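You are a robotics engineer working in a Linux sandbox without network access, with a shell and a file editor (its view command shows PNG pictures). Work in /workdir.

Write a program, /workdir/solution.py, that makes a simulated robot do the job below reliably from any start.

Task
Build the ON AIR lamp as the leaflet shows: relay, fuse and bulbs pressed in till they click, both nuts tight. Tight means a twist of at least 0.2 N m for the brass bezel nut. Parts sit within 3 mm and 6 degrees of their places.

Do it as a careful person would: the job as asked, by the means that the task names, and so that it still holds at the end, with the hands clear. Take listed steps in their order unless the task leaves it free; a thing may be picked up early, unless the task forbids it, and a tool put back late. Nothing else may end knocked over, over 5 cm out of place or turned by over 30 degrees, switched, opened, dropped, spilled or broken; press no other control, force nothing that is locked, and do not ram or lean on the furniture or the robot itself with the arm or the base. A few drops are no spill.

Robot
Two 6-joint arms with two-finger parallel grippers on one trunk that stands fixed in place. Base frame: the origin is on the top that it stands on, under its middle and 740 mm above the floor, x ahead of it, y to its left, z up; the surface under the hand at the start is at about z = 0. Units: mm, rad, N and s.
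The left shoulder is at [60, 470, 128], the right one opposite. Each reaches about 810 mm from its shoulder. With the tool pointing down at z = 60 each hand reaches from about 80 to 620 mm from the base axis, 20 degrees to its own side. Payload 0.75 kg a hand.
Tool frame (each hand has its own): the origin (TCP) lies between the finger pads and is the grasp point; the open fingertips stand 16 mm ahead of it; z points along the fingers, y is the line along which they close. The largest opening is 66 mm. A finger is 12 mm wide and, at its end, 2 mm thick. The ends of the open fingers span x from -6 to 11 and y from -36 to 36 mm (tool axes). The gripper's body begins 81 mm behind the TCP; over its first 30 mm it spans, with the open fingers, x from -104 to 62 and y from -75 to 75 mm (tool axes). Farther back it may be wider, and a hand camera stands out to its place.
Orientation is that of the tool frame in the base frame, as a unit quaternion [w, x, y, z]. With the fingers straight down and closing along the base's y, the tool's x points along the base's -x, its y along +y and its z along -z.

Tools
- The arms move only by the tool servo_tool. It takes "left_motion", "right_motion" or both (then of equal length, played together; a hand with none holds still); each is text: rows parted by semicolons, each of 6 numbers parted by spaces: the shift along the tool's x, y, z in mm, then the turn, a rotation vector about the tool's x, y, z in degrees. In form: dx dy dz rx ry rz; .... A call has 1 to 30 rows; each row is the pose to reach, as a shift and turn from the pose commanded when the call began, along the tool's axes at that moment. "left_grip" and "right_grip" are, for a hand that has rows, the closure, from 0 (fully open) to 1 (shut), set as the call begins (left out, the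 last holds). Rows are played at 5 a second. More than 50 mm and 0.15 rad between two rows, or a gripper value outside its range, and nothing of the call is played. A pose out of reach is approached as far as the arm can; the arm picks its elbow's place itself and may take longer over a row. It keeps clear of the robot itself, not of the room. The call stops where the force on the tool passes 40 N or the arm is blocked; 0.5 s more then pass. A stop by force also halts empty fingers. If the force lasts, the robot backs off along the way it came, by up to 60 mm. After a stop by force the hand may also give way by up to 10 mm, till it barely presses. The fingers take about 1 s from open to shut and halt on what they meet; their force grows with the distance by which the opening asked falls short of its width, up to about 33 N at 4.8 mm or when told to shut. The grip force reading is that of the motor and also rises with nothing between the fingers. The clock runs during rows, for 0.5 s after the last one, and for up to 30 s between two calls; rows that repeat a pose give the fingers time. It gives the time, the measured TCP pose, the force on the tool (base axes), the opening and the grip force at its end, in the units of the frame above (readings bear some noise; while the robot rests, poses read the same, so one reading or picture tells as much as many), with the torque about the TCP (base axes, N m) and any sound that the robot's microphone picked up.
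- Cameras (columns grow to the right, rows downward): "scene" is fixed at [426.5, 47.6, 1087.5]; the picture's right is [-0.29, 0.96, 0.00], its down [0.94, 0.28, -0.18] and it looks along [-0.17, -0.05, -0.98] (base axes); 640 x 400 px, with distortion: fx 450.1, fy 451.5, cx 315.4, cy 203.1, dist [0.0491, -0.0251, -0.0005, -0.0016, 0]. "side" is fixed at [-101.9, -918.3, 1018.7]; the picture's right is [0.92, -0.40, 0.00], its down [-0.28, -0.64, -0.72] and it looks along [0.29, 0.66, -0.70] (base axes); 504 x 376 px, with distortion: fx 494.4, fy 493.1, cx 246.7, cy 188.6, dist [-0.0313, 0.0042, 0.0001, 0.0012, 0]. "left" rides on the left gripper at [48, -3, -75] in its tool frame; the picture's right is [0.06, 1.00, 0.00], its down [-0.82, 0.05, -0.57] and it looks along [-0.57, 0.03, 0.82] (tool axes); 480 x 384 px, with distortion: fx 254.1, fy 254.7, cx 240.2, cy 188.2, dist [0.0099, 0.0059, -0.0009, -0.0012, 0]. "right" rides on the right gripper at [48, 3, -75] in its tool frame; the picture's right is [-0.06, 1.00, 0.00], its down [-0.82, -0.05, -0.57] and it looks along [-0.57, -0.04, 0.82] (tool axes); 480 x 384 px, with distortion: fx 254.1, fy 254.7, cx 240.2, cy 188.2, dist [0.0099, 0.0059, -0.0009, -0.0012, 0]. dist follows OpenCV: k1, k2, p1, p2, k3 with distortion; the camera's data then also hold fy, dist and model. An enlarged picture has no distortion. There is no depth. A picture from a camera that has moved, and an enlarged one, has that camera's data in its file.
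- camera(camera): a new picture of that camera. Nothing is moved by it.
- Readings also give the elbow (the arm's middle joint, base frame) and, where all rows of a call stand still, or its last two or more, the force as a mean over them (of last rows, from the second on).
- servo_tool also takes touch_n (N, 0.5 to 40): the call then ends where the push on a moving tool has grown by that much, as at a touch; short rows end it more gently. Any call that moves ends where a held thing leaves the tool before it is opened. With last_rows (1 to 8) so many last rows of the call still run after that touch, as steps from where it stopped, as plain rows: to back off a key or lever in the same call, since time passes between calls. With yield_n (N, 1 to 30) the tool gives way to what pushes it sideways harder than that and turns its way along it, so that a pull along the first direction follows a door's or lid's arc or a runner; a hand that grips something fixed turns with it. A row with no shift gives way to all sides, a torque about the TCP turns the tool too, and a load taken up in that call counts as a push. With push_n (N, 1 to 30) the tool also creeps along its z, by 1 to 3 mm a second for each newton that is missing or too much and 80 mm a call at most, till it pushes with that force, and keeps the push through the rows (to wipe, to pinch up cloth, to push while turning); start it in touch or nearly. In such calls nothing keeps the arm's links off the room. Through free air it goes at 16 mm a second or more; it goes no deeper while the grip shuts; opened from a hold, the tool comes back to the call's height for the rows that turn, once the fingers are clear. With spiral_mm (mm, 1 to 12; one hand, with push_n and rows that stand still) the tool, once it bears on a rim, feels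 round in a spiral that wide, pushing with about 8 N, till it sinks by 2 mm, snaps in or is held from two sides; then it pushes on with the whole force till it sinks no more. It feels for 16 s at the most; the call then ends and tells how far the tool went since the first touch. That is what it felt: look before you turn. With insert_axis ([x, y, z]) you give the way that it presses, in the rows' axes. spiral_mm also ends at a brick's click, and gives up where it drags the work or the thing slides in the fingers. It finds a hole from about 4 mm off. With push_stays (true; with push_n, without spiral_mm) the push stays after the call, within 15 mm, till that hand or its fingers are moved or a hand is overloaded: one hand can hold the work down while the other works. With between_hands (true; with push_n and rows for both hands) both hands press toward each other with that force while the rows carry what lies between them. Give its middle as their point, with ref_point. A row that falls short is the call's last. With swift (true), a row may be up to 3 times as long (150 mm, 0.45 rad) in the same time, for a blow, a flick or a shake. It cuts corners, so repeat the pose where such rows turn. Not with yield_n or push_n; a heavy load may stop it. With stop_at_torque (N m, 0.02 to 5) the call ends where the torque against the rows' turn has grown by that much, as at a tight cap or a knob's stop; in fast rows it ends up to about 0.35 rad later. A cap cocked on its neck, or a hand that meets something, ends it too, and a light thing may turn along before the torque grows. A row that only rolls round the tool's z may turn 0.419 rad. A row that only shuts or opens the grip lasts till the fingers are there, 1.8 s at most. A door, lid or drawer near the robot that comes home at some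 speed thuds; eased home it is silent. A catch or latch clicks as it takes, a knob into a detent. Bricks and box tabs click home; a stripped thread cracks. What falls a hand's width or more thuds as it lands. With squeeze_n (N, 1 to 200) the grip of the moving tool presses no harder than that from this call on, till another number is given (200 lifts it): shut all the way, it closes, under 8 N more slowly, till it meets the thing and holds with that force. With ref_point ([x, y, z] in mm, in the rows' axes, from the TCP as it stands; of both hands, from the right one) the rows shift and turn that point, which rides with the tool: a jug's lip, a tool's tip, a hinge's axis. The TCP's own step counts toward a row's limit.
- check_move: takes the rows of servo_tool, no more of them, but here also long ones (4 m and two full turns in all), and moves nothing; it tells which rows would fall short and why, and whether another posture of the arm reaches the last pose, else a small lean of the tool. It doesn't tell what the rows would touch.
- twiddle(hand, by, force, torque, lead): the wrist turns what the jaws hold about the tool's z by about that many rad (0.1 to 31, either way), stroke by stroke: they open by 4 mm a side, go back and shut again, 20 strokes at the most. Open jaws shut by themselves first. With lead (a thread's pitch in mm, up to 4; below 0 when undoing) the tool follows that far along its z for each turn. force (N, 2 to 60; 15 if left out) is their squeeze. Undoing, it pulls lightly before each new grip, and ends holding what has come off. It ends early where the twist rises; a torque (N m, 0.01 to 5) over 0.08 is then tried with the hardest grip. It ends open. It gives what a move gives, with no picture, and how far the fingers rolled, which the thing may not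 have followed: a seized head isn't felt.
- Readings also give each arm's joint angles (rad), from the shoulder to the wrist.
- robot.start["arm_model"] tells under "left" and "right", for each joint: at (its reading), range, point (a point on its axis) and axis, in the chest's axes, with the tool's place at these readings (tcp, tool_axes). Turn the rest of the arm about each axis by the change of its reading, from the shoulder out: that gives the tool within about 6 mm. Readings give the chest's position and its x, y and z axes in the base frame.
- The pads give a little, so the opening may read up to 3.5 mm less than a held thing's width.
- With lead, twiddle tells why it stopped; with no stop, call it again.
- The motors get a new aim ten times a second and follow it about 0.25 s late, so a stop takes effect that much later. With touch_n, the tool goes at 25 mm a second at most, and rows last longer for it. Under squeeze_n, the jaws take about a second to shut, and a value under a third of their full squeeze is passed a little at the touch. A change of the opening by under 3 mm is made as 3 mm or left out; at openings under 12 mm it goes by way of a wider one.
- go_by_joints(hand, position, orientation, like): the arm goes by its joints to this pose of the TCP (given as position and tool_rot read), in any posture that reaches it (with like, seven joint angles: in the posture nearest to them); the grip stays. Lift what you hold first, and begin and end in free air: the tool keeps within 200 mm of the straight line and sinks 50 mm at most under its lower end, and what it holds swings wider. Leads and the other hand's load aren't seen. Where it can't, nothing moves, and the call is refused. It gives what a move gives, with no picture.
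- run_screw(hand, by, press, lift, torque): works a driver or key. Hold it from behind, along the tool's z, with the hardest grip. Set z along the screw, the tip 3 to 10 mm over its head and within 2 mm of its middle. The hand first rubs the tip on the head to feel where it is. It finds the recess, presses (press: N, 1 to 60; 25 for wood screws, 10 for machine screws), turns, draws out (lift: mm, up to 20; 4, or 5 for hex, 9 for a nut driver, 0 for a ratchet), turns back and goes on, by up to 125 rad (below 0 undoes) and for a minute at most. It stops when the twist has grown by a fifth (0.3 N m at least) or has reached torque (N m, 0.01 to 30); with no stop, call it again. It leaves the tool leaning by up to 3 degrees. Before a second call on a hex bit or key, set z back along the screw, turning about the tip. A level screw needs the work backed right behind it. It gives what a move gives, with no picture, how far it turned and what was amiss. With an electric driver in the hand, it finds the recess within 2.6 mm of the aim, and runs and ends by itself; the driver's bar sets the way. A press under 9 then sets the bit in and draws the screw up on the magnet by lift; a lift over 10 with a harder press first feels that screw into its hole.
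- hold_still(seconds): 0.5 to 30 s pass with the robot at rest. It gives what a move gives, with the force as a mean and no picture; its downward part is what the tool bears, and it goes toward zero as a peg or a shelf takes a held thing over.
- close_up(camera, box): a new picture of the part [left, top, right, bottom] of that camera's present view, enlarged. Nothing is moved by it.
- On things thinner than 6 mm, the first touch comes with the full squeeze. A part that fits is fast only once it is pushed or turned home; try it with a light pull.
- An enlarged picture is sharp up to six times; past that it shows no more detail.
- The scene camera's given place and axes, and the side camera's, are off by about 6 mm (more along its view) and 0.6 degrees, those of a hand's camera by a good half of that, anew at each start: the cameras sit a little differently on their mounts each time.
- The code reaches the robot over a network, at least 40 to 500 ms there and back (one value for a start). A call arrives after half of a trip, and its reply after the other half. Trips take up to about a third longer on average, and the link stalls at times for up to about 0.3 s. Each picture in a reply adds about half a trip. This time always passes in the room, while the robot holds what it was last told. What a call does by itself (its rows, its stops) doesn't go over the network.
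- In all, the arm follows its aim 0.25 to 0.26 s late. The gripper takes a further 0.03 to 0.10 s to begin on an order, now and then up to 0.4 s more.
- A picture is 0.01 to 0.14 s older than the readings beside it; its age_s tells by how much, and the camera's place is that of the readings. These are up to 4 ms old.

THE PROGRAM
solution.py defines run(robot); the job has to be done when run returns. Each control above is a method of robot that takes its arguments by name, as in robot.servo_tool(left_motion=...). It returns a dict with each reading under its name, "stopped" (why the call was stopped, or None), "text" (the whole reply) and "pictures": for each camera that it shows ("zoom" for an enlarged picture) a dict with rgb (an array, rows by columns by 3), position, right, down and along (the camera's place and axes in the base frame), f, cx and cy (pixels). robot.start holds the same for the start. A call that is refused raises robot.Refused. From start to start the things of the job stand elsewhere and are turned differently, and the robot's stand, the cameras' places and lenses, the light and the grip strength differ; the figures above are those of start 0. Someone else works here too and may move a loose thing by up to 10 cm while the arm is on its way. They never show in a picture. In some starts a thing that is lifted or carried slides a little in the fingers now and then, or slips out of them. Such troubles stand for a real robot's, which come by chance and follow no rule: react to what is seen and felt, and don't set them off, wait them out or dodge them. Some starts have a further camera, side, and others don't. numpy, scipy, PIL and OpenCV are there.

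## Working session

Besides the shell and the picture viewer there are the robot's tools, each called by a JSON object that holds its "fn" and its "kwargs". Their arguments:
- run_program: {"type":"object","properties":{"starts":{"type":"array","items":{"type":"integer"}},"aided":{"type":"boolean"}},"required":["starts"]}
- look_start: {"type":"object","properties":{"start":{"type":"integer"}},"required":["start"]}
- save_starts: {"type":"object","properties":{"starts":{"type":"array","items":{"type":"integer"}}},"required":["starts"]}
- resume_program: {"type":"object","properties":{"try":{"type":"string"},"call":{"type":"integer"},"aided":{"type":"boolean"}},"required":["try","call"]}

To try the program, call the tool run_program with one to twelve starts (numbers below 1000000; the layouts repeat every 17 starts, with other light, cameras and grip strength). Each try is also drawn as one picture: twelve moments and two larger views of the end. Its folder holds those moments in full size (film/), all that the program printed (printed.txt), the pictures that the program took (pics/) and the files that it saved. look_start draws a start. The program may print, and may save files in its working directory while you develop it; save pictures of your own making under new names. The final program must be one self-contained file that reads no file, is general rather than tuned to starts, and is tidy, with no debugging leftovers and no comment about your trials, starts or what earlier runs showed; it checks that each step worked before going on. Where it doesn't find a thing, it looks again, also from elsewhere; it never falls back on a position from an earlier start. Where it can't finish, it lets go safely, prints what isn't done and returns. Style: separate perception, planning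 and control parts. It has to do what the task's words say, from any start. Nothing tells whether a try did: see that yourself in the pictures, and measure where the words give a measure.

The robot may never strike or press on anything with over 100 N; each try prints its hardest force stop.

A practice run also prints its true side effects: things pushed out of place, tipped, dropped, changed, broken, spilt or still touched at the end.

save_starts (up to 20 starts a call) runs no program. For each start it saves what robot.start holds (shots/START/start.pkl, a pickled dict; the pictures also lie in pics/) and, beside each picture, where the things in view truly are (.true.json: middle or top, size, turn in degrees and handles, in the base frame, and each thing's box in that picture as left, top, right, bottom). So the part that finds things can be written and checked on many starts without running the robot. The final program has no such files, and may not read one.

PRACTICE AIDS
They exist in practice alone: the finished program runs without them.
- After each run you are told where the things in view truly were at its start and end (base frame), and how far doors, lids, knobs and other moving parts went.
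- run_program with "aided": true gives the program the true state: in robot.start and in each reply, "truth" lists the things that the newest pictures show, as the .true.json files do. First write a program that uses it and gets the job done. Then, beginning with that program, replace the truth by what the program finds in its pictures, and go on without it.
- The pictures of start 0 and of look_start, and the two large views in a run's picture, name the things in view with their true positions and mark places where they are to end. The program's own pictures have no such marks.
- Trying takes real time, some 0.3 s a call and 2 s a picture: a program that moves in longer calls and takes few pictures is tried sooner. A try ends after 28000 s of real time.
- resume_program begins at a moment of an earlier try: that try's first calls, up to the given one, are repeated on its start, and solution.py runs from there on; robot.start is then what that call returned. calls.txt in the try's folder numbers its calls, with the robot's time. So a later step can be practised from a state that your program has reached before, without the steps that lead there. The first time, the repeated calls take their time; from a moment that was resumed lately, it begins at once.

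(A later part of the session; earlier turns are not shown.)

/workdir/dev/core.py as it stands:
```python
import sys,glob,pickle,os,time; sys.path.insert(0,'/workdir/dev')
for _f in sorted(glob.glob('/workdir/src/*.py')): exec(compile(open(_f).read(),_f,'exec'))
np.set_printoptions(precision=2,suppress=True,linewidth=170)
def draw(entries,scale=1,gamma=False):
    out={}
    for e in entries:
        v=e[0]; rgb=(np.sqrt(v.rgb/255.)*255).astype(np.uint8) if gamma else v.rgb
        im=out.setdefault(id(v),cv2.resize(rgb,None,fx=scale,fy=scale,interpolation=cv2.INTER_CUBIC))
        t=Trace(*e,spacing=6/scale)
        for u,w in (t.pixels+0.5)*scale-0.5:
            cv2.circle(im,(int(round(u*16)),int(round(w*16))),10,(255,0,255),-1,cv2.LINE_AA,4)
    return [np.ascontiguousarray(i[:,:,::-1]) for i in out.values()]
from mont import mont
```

```bash
cd /workdir; cat src/j_job.py src/h_bench.py
```

```text
# ======================================================================================
# The job.
# ======================================================================================

TRIES = 7


class Job:
    """The leaflet's steps in their order; after a setback it looks again and goes on."""

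    def __init__(self, robot):
        self.rig = Rig(robot)
        self.bench = Bench(self.rig)
        self.worker = Worker(self.bench)
        self.open_seats = [list(step) for step in STEPS]
        self.stale = True

    def attempt(self, action, *arguments):
        """Tells whether an action worked; if not, the hands are made free and the bench will be surveyed anew."""
        try:
            action(*arguments)
            return True
        except (Setback, np.linalg.LinAlgError) as trouble:
            print(f"Setback: {trouble}.")
        self.stale = True
        for _ in range(3):
            try:
                self.worker.recover()
                break
            except Setback as trouble:
                print(f"While freeing the hand: {trouble}.")
        return False

    def look_around(self):
        if self.stale:
            self.bench.survey()
            self.stale = False

    def prepare(self):
        for arm in self.rig.arms:
            self.rig.resume(arm)
        self.look_around()
        for arm in self.rig.arms:
            if not arm.calibration.proven:
                self.bench.calibrate(arm)

    def choose(self, seat, step):
        """The part for a seat. Like parts go to like seats in their order along the lamp."""
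        self.look_around()
        for thing in self.bench.things:
            if thing.seat is seat:
                return thing
        if not self.bench.loose(seat):
            self.bench.survey()
        if not self.bench.loose(seat):
            self.bench.search(seat)
        parts = sorted(self.bench.loose(seat), key=lambda part: part.middle[1])
        if not parts:
            raise Setback(f"no {seat} is in sight")
        rank = sum(other.kind is seat.kind and other.letter == seat.letter and other.T[1, 3] < seat.T[1, 3]
                   for other in step)
        return min(parts, key=lambda part: (part.failures, abs(parts.index(part) - rank)))

    def fill(self, seat, step):
        part, self.rig.subject = self.choose(seat, step), seat
        print("SEAT", seat, seat.T[:2, 3], "t=%.0f" % self.rig.reply["time_s"])  # DEV
        if not part.seat:
            part.failures += 1
            self.worker.bring(part, seat)
            self.worker.insert(seat)
        self.worker.secure(part, seat)

    def complete(self, step):
        """Fills the seats of one step; tells whether all are filled."""
        failures = {seat: 0 for seat in step}
        while step:
            dev_checkpoint(self)  # DEV
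            seat = min(step, key=lambda seat: failures[seat] // 2)
            if failures[seat] >= TRIES:
                return False
            if self.attempt(self.fill, seat, step):
                step.remove(seat)
            else:
                failures[seat] += 1
        return True

    def withdraw(self):
        for arm in self.rig.arms:
            self.bench.park(arm)

    def run(self):
        if any(self.attempt(self.prepare) for _ in range(3)):
            all(self.complete(step) for step in self.open_seats)
        any(self.attempt(self.withdraw) for _ in range(3))
        missing = [str(seat) for step in self.open_seats for seat in step]
        print("Not done: " + ", ".join(missing) + "." if missing else "The lamp is built.")


def run(robot):
    Job(robot).run()


# ======================================================================================
# Perception, part 3: keeping track of the things on the bench.
# ======================================================================================

AREA = np.array([[-160, -520], [320, 520]])
# Where each hand's camera looks to learn the arm: x, y toward its own side, distance, turn and lean.
SURVEY_LOOKS = ((40, 110, 230, 0, 0), (150, 260, 230, -70, 0), (20, 100, 190, 80, 0), (0, 40, 190, 20, -35),
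                (160, 280, 210, 30, -20), (100, 60, 210, -100, 10), (10, 110, 180, -30, 25), (0, 120, 170, 160, 0))


class Bench:
    """What the program knows of the things, and the looks by which it learns it."""

    def __init__(self, rig):
        self.rig, self.scene, self.heaps, self.misses, self.alarms = rig, None, [], [], []
        self.looks = SURVEY_LOOKS
        self.things = [Thing(BOARD, np.eye(4)), Thing(BASE, np.eye(4)), Thing(GRID, shift(110, 0, MAT_TOP)),
                       Thing(BEZEL, shift(RAILS[0][0], 0, MAT_TOP + 8))]

    def loose(self, seat):
        """The known parts that would suit a seat."""
        return [thing for thing in self.things
                if thing.kind is seat.kind and thing.letter == seat.letter and not thing.seat]

    def others(self, part):
        return [thing for thing in self.things if thing is not part]

    def carrier(self, seat):
        return next(thing for thing in self.things if thing.kind is seat.carrier)

    def place_of(self, seat):
        return self.carrier(seat).T @ seat.T

    def space(self, without=None):
        return Space(self.rig.arms, self.others(without), self.heaps)

    def travel(self, arm, q, grasp=None):
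        """Takes the arm to these joint angles on a free way."""
        way = self.space(grasp and grasp.part).way(arm, q, grasp and grasp.held)
        if way is None:
            raise Setback("there is no free way for the arm")
        self.rig.swing(arm, way)

    def open_hand(self, arm):
        """Opens the fingers as far as there is room, to clear the camera's view."""
        space = self.space()
        for width in np.arange(WIDEST, arm.width + 3, -8):
            if space.free(arm.tool, mitten(width), 3):
                return self.rig.grip(arm, width)

    def park(self, arm):
        """Takes the arm to its own side, out of the fixed camera's view and the other arm's way."""
        q = arm.chain.solve(shift(260, 560 * arm.side, 220) @ DOWN)
        if np.abs(q - arm.q).max() > 0.05:
            if self.scene is None:
                self.rig.swing(arm, [q])
            else:
                self.travel(arm, q)

    def employ(self, arm):
        for other in self.rig.arms:
            if other is not arm:
                self.park(other)

    def survey(self):
        """Finds the lamp, and every part that is not fitted yet, with the fixed camera."""
        for arm in self.rig.arms:
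            self.park(arm)
        whole = View(self.rig.picture("scene"), self.scene)
        if self.scene is None:
            whole.T = inverse(find_board(whole, self.things)) @ whole.given
        points = [(x, y, 15) for x in range(*AREA[:, 0], 30) for y in range(*AREA[:, 1], 30)]
        tiles = [View(self.rig.picture("scene", box), whole.T) for box in tile_boxes(whole, np.array(points), 3)]
        if self.scene is None:
            self.place_cameras(whole, tiles)
        plan = Plan(tiles, *AREA)
        for view in tiles:
            view.level = plan.level
        self.heaps = find_heaps(whole)
        self.follow_frames(whole, tiles)
        self.things = [thing for thing in self.things if thing.seat or thing.kind not in PARTS
                       or still_there(thing, tiles, near(self.things[:4], thing.middle))]
        self.things += find_parts(plan, self.things, self.unlikely)
        dev_things(self)  # DEV

    def unlikely(self, point):
        """Whether a place lies on a heap, or close looks have twice found nothing there."""
        return sum(np.linalg.norm((point - miss)[:2]) < 10 for miss in self.misses) > 1 \
            or any(heap.clearance(np.array([[*point[:2], 40]]))[0] < -18 for heap in self.heaps)

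    def place_cameras(self, whole, tiles):
        """Ties the fixed camera, and through it the robot, to the board."""
        pivot = (90, 0, 20)
        camera, _ = fit_camera(tiles, whole.T, self.things, (), [10, 10, 10, 1, 1, 1], (12, 8, 5, 4), pivot)
        camera, fit = fit_camera(tiles, camera, self.things[:2], self.things[2:], [5, 5, 5, 0.5, 0.5, 0.5], (4, 3, 2),
                                 pivot)
        if fit.support < 0.5:
            raise Setback("the lamp's base is not in sight")
        self.scene = camera
        for view in tiles + [whole]:
            view.T = camera
        base = camera @ inverse(whole.given)
        for arm in self.rig.arms:
            arm.calibration.base = level(base)

    def follow_frames(self, whole, tiles):
        """Finds the lamp by its topmost frame, and the frames that are still loose."""
        frames = self.things[1:4]
        top = [thing for thing in frames if thing.fitted][-1]
        for thing in [top] + [thing for thing in frames if not thing.fitted]:
            screens = [other for other in self.others(thing) if other.kind is LENS and other.fitted
                       or other.kind not in PARTS and not (other.fitted and thing.fitted)]
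            found, support = find_frame(thing, whole, tiles, screens)
            motion = found.T @ inverse(thing.T)
            dev_note("frame", thing, support, to_vector(inverse(thing.T) @ found.T))  # DEV
            if thing is not top:
                thing.T = found.T
            elif support > 0.6 and top.displacement(level(motion)) > 3:
                self.move_lamp(level(motion))

    def move_lamp(self, motion):
        if self.things[1].displacement(motion) > 2.4: dev_note("LAMP MOVED", to_vector(motion))  # DEV
        for thing in self.things:
            if thing.fitted or thing.seat:
                thing.T = motion @ thing.T

    def search(self, seat):
        """Looks over the table with the hands' cameras until a part for this seat is found."""
        self.misses = []
        for arm in self.rig.arms:
            self.employ(arm)
            for y, x in itertools.product((60, 220, 380), (-110, 40, 190)):
                if not self.loose(seat):
                    point = np.array([x, y * arm.side, MAT_TOP])
                    way = self.space().way_to_view(arm, point, 270, view_cost(arm, [], 0, 45))
                    if way:
                        self.rig.swing(arm, way)
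                        self.open_hand(arm)
                        plan = Plan([self.look(arm)], point[:2] - 170, point[:2] + 170)
                        self.things += find_parts(plan, self.things, self.unlikely)

    def look(self, arm, grasp=None, learn=True):
        """A view from the hand's camera. What it shows of the board and the base refines the arm's calibration."""
        self.rig.call("hold_still", seconds=0.5)
        calibration = arm.calibration
        view = View(self.rig.picture(arm.name), calibration.camera(arm.q))
        riding = [Thing(fingers(round(arm.width), 1.5), np.eye(4))] + ([grasp.held] if grasp else [])
        doubt = calibration.doubt(arm.q)
        marks = self.things[:4 if doubt[1] > 0.4 else 2]

        def screens(camera):
            tool = camera @ inverse(calibration.seat())
            return [thing.at(tool @ thing.T) for thing in riding] + [
                thing for thing in self.others(grasp and grasp.part) if thing not in marks]
        DEVSTATE["look"] = ""  # DEV
        if learn:
            if calibration.proven:
                self.watch_lamp(view, screens(view.T))
            camera, fit = locate_hand_camera(view, doubt, marks, screens)
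            dev_look(self, arm, view, camera, fit)  # DEV
            if fit.support > 0.7 and fit.count > 60:
                calibration.add(arm.q, camera, 4 * fit.covariance)
        view.T = calibration.camera(arm.q)
        view.screens = [riding[0].at(arm.tool)]
        return view

    def watch_things(self, view, part, held=()):
        """Raises a setback, once for each place, where a view shows that a loose thing other than this part moved."""
        for thing in near(self.others(part)[1:], view.T[:3, 3], 260):
            if not (thing.fitted or thing.seat or any(np.linalg.norm(thing.middle - at) < 8 for at in self.alarms)):
                screens = view.screens + list(held) + [other for other in self.others(part)[1:] if other is not thing]
                if has_left(thing, view, screens):
                    self.alarms.append(thing.middle)
                    raise Setback(f"the {thing} has been moved")

    def move_by_stud(self, seat, point):
        """The lamp was drawn by a nut's stud to this point; it turned about the other stud."""
        here, other = self.place_of(seat)[:3, 3], apply(self.things[1].T, -seat.T[:3, 3])
        self.move_lamp(shift(*point[:2]) @ turn(z=heading(point - other) - heading(here - other)) @ shift(*-here[:2]))

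    def watch_lamp(self, view, screens):
        """The lamp stands loose on the mat; follows it where a view shows clearly that it has slid."""
        base = self.things[1]
        shown = apply(base.T, Trace(*entries(view, view.T, [base], screens)[0]).points)
        if len(shown) < 40:
            return

        def motion_to(thing):
            motion = level(thing.T) @ inverse(level(base.T))
            return motion, np.linalg.norm(apply(motion, shown) - shown, axis=1).mean()
        found, fit = measure_frame(base, view, screens, False)
        if fit.count > 80 and fit.support < 0.9:
            found, fit = measure_frame(base, view, screens, True)
        if motion_to(found)[1] > 1.0:
            found, fit = fit_thing(found, [view], screens, (1.5, 1.5, 1.5, 0.3, 0.3, 0.5))
        motion, slide = motion_to(found)
        certain = 4 * np.sqrt(fit.covariance[0, 0] + fit.covariance[1, 1] + 9 * fit.covariance[5, 5])
        if fit.count > 80 and fit.support > 0.75 and slide > 1.5 and base.displacement(motion) > max(2.5, certain):
            self.move_lamp(motion)

    def calibrate(self, arm):
        """Learns where the arm truly is, from views of the board in different postures."""
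        arm.calibration.forget()
        for x, y, distance, yaw, lean in self.looks:
            seat = arm.calibration.seat()
            camera = turn(z=yaw * arm.side) @ turn(y=lean) @ DOWN @ pose(rotation=seat[:3, :3])
            tool = shift(*((x, y * arm.side, 20) - distance * camera[:3, 2])) @ camera @ inverse(seat)
            tool[2, 3] = max(tool[2, 3], 130)
            q, _ = posture(arm, tool)
            if q is not None:
                self.rig.swing(arm, [q])
                self.look(arm)
        self.park(arm)
        arm.calibration.proven = arm.calibration.agreeing() >= 5
        dev_note("agreeing", arm.calibration.agreeing())  # DEV
        if not arm.calibration.proven:
            self.looks = self.looks[2:] + self.looks[:2]
            raise Setback(f"the {arm.name} hand's camera does not find the board")

    def view_of(self, arm, part, earlier, slant=0, leeway=45):
        """A view of a part from close by, from another direction than the earlier views."""
        way = self.space().way_to_view(arm, part.middle, 165 if part.kind in PARTS else 230,
                                       view_cost(arm, earlier, slant, leeway))
        if way is None:
            raise Setback(f"the {part} cannot be looked at")
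        self.rig.swing(arm, way)
        self.open_hand(arm)
        view = self.look(arm)
        self.watch_things(view, part)
        return view

    def examine(self, arm, part):
        """Measures where a loose part lies, from two sides; gives the views."""
        views, screens = [], near(self.others(part), part.middle, 70 if part.kind in PARTS else 250)
        for _ in range(2):
            views.append(self.view_of(arm, part, views))
        found, score = measure_loose(part, views, screens)
        if 0.15 < score < 0.6:
            third = self.view_of(arm, part, views)
            for pair in [[view, third] for view in views]:
                found, score, views = max((found, score, views), (*measure_loose(part, pair, screens), pair),
                                          key=lambda option: option[1])
        dev_fit("examine", part, found, score, views, screens)  # DEV
        if score < 0.55:
            if part.kind in PARTS:
                self.misses.append(part.middle)
                self.things.remove(part)
            raise Setback(f"the {part} is not where it was seen")
        part.T = found.T
        return views

    def in_hand(self, grasp, learn=True):
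        """Measures anew how a part sits in the fingers; gives the view."""
        arm = grasp.arm
        view = self.look(arm, grasp, learn)
        if arm.width < 0.5 * grasp.hold.width:
            raise Setback(f"the {grasp.part} has slipped out of the fingers")
        found, score = measure_held(grasp.placed, arm.tool, view)
        dev_fit("in hand", grasp.placed, found, score, [view], [], arm.tool)  # DEV
        if score < 0.4:
            raise Setback(f"the {grasp.part} is not in the fingers as it was taken")
        grasp.held = found.at(inverse(arm.tool) @ found.T)
        return view

    def on_stud(self, arm, nut, seat):
        """Measures where a nut stands between the open fingers; the lamp has come along with it."""
        view, screens = self.look(arm, learn=False), near(self.others(nut)[2:], nut.middle)
        options = [fit_thing(nut, [view], screens, (reach, reach, 0.5, 0.3, 0.3, 0.3), reach > 2) for reach in (1.5, 4.0)]
        found, fit = max(options, key=lambda option: option[1].support + 0.05 * (option is options[0]))
        dev_fit("on stud", nut, found, judge(found, fit, view, screens), [view], screens)  # DEV
        if judge(found, fit, view, screens) < 0.45:
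            raise Setback("the nut is not between the fingers")
        self.move_by_stud(seat, found.T[:3, 3])
        nut.T = shift(*found.T[:3, 3])

    def sight_seat(self, seat, view, part):
        """Where one view shows a seat to be; the part is in the picture as given."""
        carrier = self.carrier(seat)
        screens = [part] + [thing for thing in self.things if thing.fitted and thing is not carrier]
        found, fit = measure_frame(carrier, view, screens, False)
        if fit.count > 40 and fit.support < 0.75:
            found, fit = measure_frame(carrier, view, screens, True)
            if fit.support < 0.45:
                raise Setback("the lamp is not where it was")
        goal = level(found.T @ inverse(carrier.T)) @ self.place_of(seat)
        dev_note("seat", goal[:2, 3] - self.place_of(seat)[:2, 3], fit.support, fit.count)  # DEV
        return goal

    def inspect(self, arm, part, seat):
        """How high a part that was let go stands over its seat, by slanting views."""
        views = []
        for _ in range(2):
            views.append(self.view_of(arm, part, views, 45, 15))
            goal = self.sight_seat(seat, views[-1], part)
            expected = part.at(nearest_alike(part, goal, part.T))
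            screens = near(self.others(part), part.middle, 70 if part.kind in PARTS else 250)
            found, score = measure_seated(expected, views, screens, seat.entry)
            dev_fit("inspect", expected, found, score, views, screens)  # DEV
            if score > 0.6:
                break
        if score < 0.45:
            part.seat = None
            raise Setback(f"the {part} is not in its seat")
        part.T = found.T
        base = part.shape.corners[0]
        return float((apply(found.T, base) - apply(expected.T, base))[:, 2].max())
```

```bash
cd /workdir; ls runs/034_start65 | head -80 | tr '\n' ' '; cat src/z_dev.py; sed -n 1,200p dev/harness.py
```

```text
calls.txt ck0067.pkl ck0110.pkl ck0159.pkl ck0200.pkl ck0235.pkl ck0278.pkl ck0323.pkl ck0441.pkl ck0493.pkl ck0538.pkl ck0551.pkl ck0618.pkl ck0657.pkl ck0704.pkl ck0755.pkl ck0795.pkl ck0835.pkl ck0964.pkl ck0989.pkl film film.png fit008.pkl fit008a.jpg fit009.pkl fit009a.jpg fit010.pkl fit010a.jpg fit019.pkl fit019a.jpg fit024.pkl fit024a.jpg fit037.pkl fit037a.jpg fit039.pkl fit039a.jpg fit040.pkl fit040a.jpg fit041.pkl fit041a.jpg fit043.pkl fit043a.jpg fit044.pkl fit044a.jpg fit044b.jpg fit046.pkl fit046a.jpg fit047.pkl fit047a.jpg fit057.pkl fit057a.jpg fit073.pkl fit073a.jpg fit074.pkl fit074a.jpg fit078.pkl fit078a.jpg fit080.pkl fit080a.jpg fit124.pkl fit124a.jpg pics printed.txt solution.py DEVSTATE = dict(n=0, save=True)  # DEV
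def dev_note(*a):  # DEV
    print("     ", *[np.round(x, 2) if isinstance(x, (float, np.ndarray)) else x for x in a])  # DEV
def dev_things(bench):  # DEV
    print("   survey:", " ".join(f"{t.letter or t.kind.name[:2]}{t.middle[:2].round().astype(int)}".replace(" ", ",") for t in bench.things[1:] if not t.fitted))  # DEV
def dev_look(bench, arm, view, camera, fit):  # DEV
    e = difference(camera @ inverse(arm.calibration.seat()), arm.tool)  # DEV
    DEVSTATE["look"] = "cal %.1f/%.2f(%.2f,%d)" % (np.linalg.norm(e[:3]), np.linalg.norm(e[3:]), fit.support, fit.count)  # DEV
    if len(arm.calibration.sightings) < 8: print("      ", DEVSTATE["look"], end="")  # DEV
def dev_plan(part, leg):  # DEV
    take, put, last = leg  # DEV
    print(f"   plan {part}: {take.arm.name} lean {take.hold.lean}{'B' if put.tool[2, 0] < 0 else 'A'} w{take.hold.width} gap {take.gap} G{to_vector(inverse(take.hold.G))[:3].round(1)} cost {take.cost:.1f}+{take.hold.cost:.1f}+{put.cost:.1f}", "" if last else f"stopover {put.T[:3, 3].round()}")  # DEV
def dev_fit(label, before, found, score, views, screens, axes=np.eye(4)):  # DEV
    d = axes[:3, :3].T @ (found.middle - before.middle); r = axes[:3, :3].T @ (np.degrees(np.cross(before.T[:3, 2], found.T[:3, 2])) if not found.kind.period else difference(found.T, before.T)[3:])  # DEV
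    DEVSTATE["n"] += 1  # DEV
    print(f"      #{DEVSTATE['n']} {label} {found} score {score:.2f} moved {d.round(1)} {r.round(1)} {DEVSTATE.get('look')}".replace("  ", " "))  # DEV
    ims = []  # DEV
    if score > 0.72: return  # DEV
    import pickle, copy; vs = [copy.copy(v) for v in views]  # DEV
    for v in vs: v.tone = None; v._maps = {}; v.screens = [(t.shape.corners, t.T) for t in v.screens]  # DEV
    pickle.dump((label, found.kind.name, found.letter, before.T, found.T, vs, axes), open(f"fit{DEVSTATE['n']:03d}.pkl", "wb"))  # DEV
    for v in views:  # DEV
        big = found.kind not in PARTS; k = 1.2 if big else 3  # DEV
        im = cv2.resize(v.rgb, None, fx=k, fy=k, interpolation=cv2.INTER_CUBIC)[:, :, ::-1].copy()  # DEV
        for u, w in (Trace(*entries(v, v.T, [found], v.screens + screens)[0], spacing=3).pixels + 0.5) * k - 0.5:  # DEV
            cv2.circle(im, (int(round(u * 16)), int(round(w * 16))), 12, (255, 0, 255), -1, cv2.LINE_AA, 4)  # DEV
        if not big:  # DEV
            u, w = np.clip(v.project(found.middle)[0], 0, v.size).astype(int) * k  # DEV
            im = cv2.copyMakeBorder(im, 240, 240, 240, 240, 0)[w:w + 480, u:u + 480]  # DEV
        ims.append(im)  # DEV
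    for j, im in enumerate(ims): cv2.imwrite(f"fit{DEVSTATE['n']:03d}{'abcd'[j]}.jpg", im)  # DEV
def dev_checkpoint(job):  # DEV
    n = getattr(job.rig.robot, "n", None)  # DEV
    if isinstance(n, int):  # DEV
        import pickle  # DEV
        pickle.dump(dict(n=n, arms=job.rig.arms, gains=job.rig.gains, clicked=[sum(STEPS, []).index(s) for s in job.rig.clicked if s], scene=job.bench.scene, stale=job.stale, arm=job.worker.arm and job.worker.arm.name, misses=job.bench.misses, heaps=[h.corners[0] for h in job.bench.heaps], alarms=job.bench.alarms, things=[(t.kind.name, t.T, t.letter, t.fitted, t.failures, t.seat and sum(STEPS, []).index(t.seat)) for t in job.bench.things], seats=[[STEPS[k].index(s) for s in step] for k, step in enumerate(job.open_seats)]), open(f"ck{n:04d}.pkl", "wb"))  # DEV
        print("ck", n, end=" ")  # DEV
from core import *
import core
KINDS={k.name:k for k in (BOARD,BASE,GRID,BEZEL,BULB,FUSE,RELAY,NUT,LENS)}
class Counter:
    def __init__(s,robot,n=0): s._r=robot; s.n=n; s.start=robot.start; s.Refused=robot.Refused; s.truth=None
    def __getattr__(s,name):
        f=getattr(s._r,name)
        def g(**k):
            s.n+=1; r=f(**k)
            if r.get('truth'): s.truth=r['truth']['things'] if isinstance(r['truth'],dict) else r['truth']
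            return r
        return g
def restore(robot,path):
    C=pickle.load(open(glob.glob('/workdir/runs/'+path)[0],'rb'))
    rig=Rig.__new__(Rig); rig.robot=Counter(robot,C['n']); rig.arms=C['arms']; rig.subject=None; rig.gains=C.get('gains',dict(scene=1.0,left=1.0,right=1.0)); rig.clicked={sum(STEPS,[])[k] for k in C.get('clicked',C.get('wclicks',[]))}; rig.reply={'time_s':0}
    for a in rig.arms: a.calibration.proven=True
    job=Job.__new__(Job); job.rig=rig; job.bench=b=Bench(rig); job.worker=Worker(b); job.stale=C['stale']
    b.scene=C['scene']; b.misses=C['misses']; b.heaps=[Shape().solid(h) for h in C.get('heaps',[])]; b.alarms=C.get('alarms',[]); b.things=[]
    ALL=sum(STEPS,[]); job.worker.arm=next((a for a in rig.arms if a.name==C['arm']),None)
    for k,T,l,f,n,se in C['things']:
        t=Thing(KINDS[k],T,l); t.fitted=f; t.failures=n; t.seat=None if se is None else ALL[se]; b.things.append(t)
    job.open_seats=[[STEPS[k][i] for i in s] for k,s in enumerate(C['seats'])]
    return job
def whole(robot):
    go(Job(Counter(robot)))
class Enough(Exception): pass
def go(job,limit=float(os.environ.get('L',0)) or None,nsteps=None):
    t=time.time(); sys.stdout.reconfigure(line_buffering=True)
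    if nsteps: job.open_seats=job.open_seats[:nsteps]
    ck=core.dev_checkpoint
    def check(j):
        if os.path.exists('/workdir/STOP'): raise Enough
        ck(j)
    core.dev_checkpoint=check
    try: job.run()
    except Enough: print('cut short')
    print('real %.0f cpu %.0f'%(time.time()-t,time.process_time())); print(' '*4000)

def pad():
    print('.\n'*1500)
```

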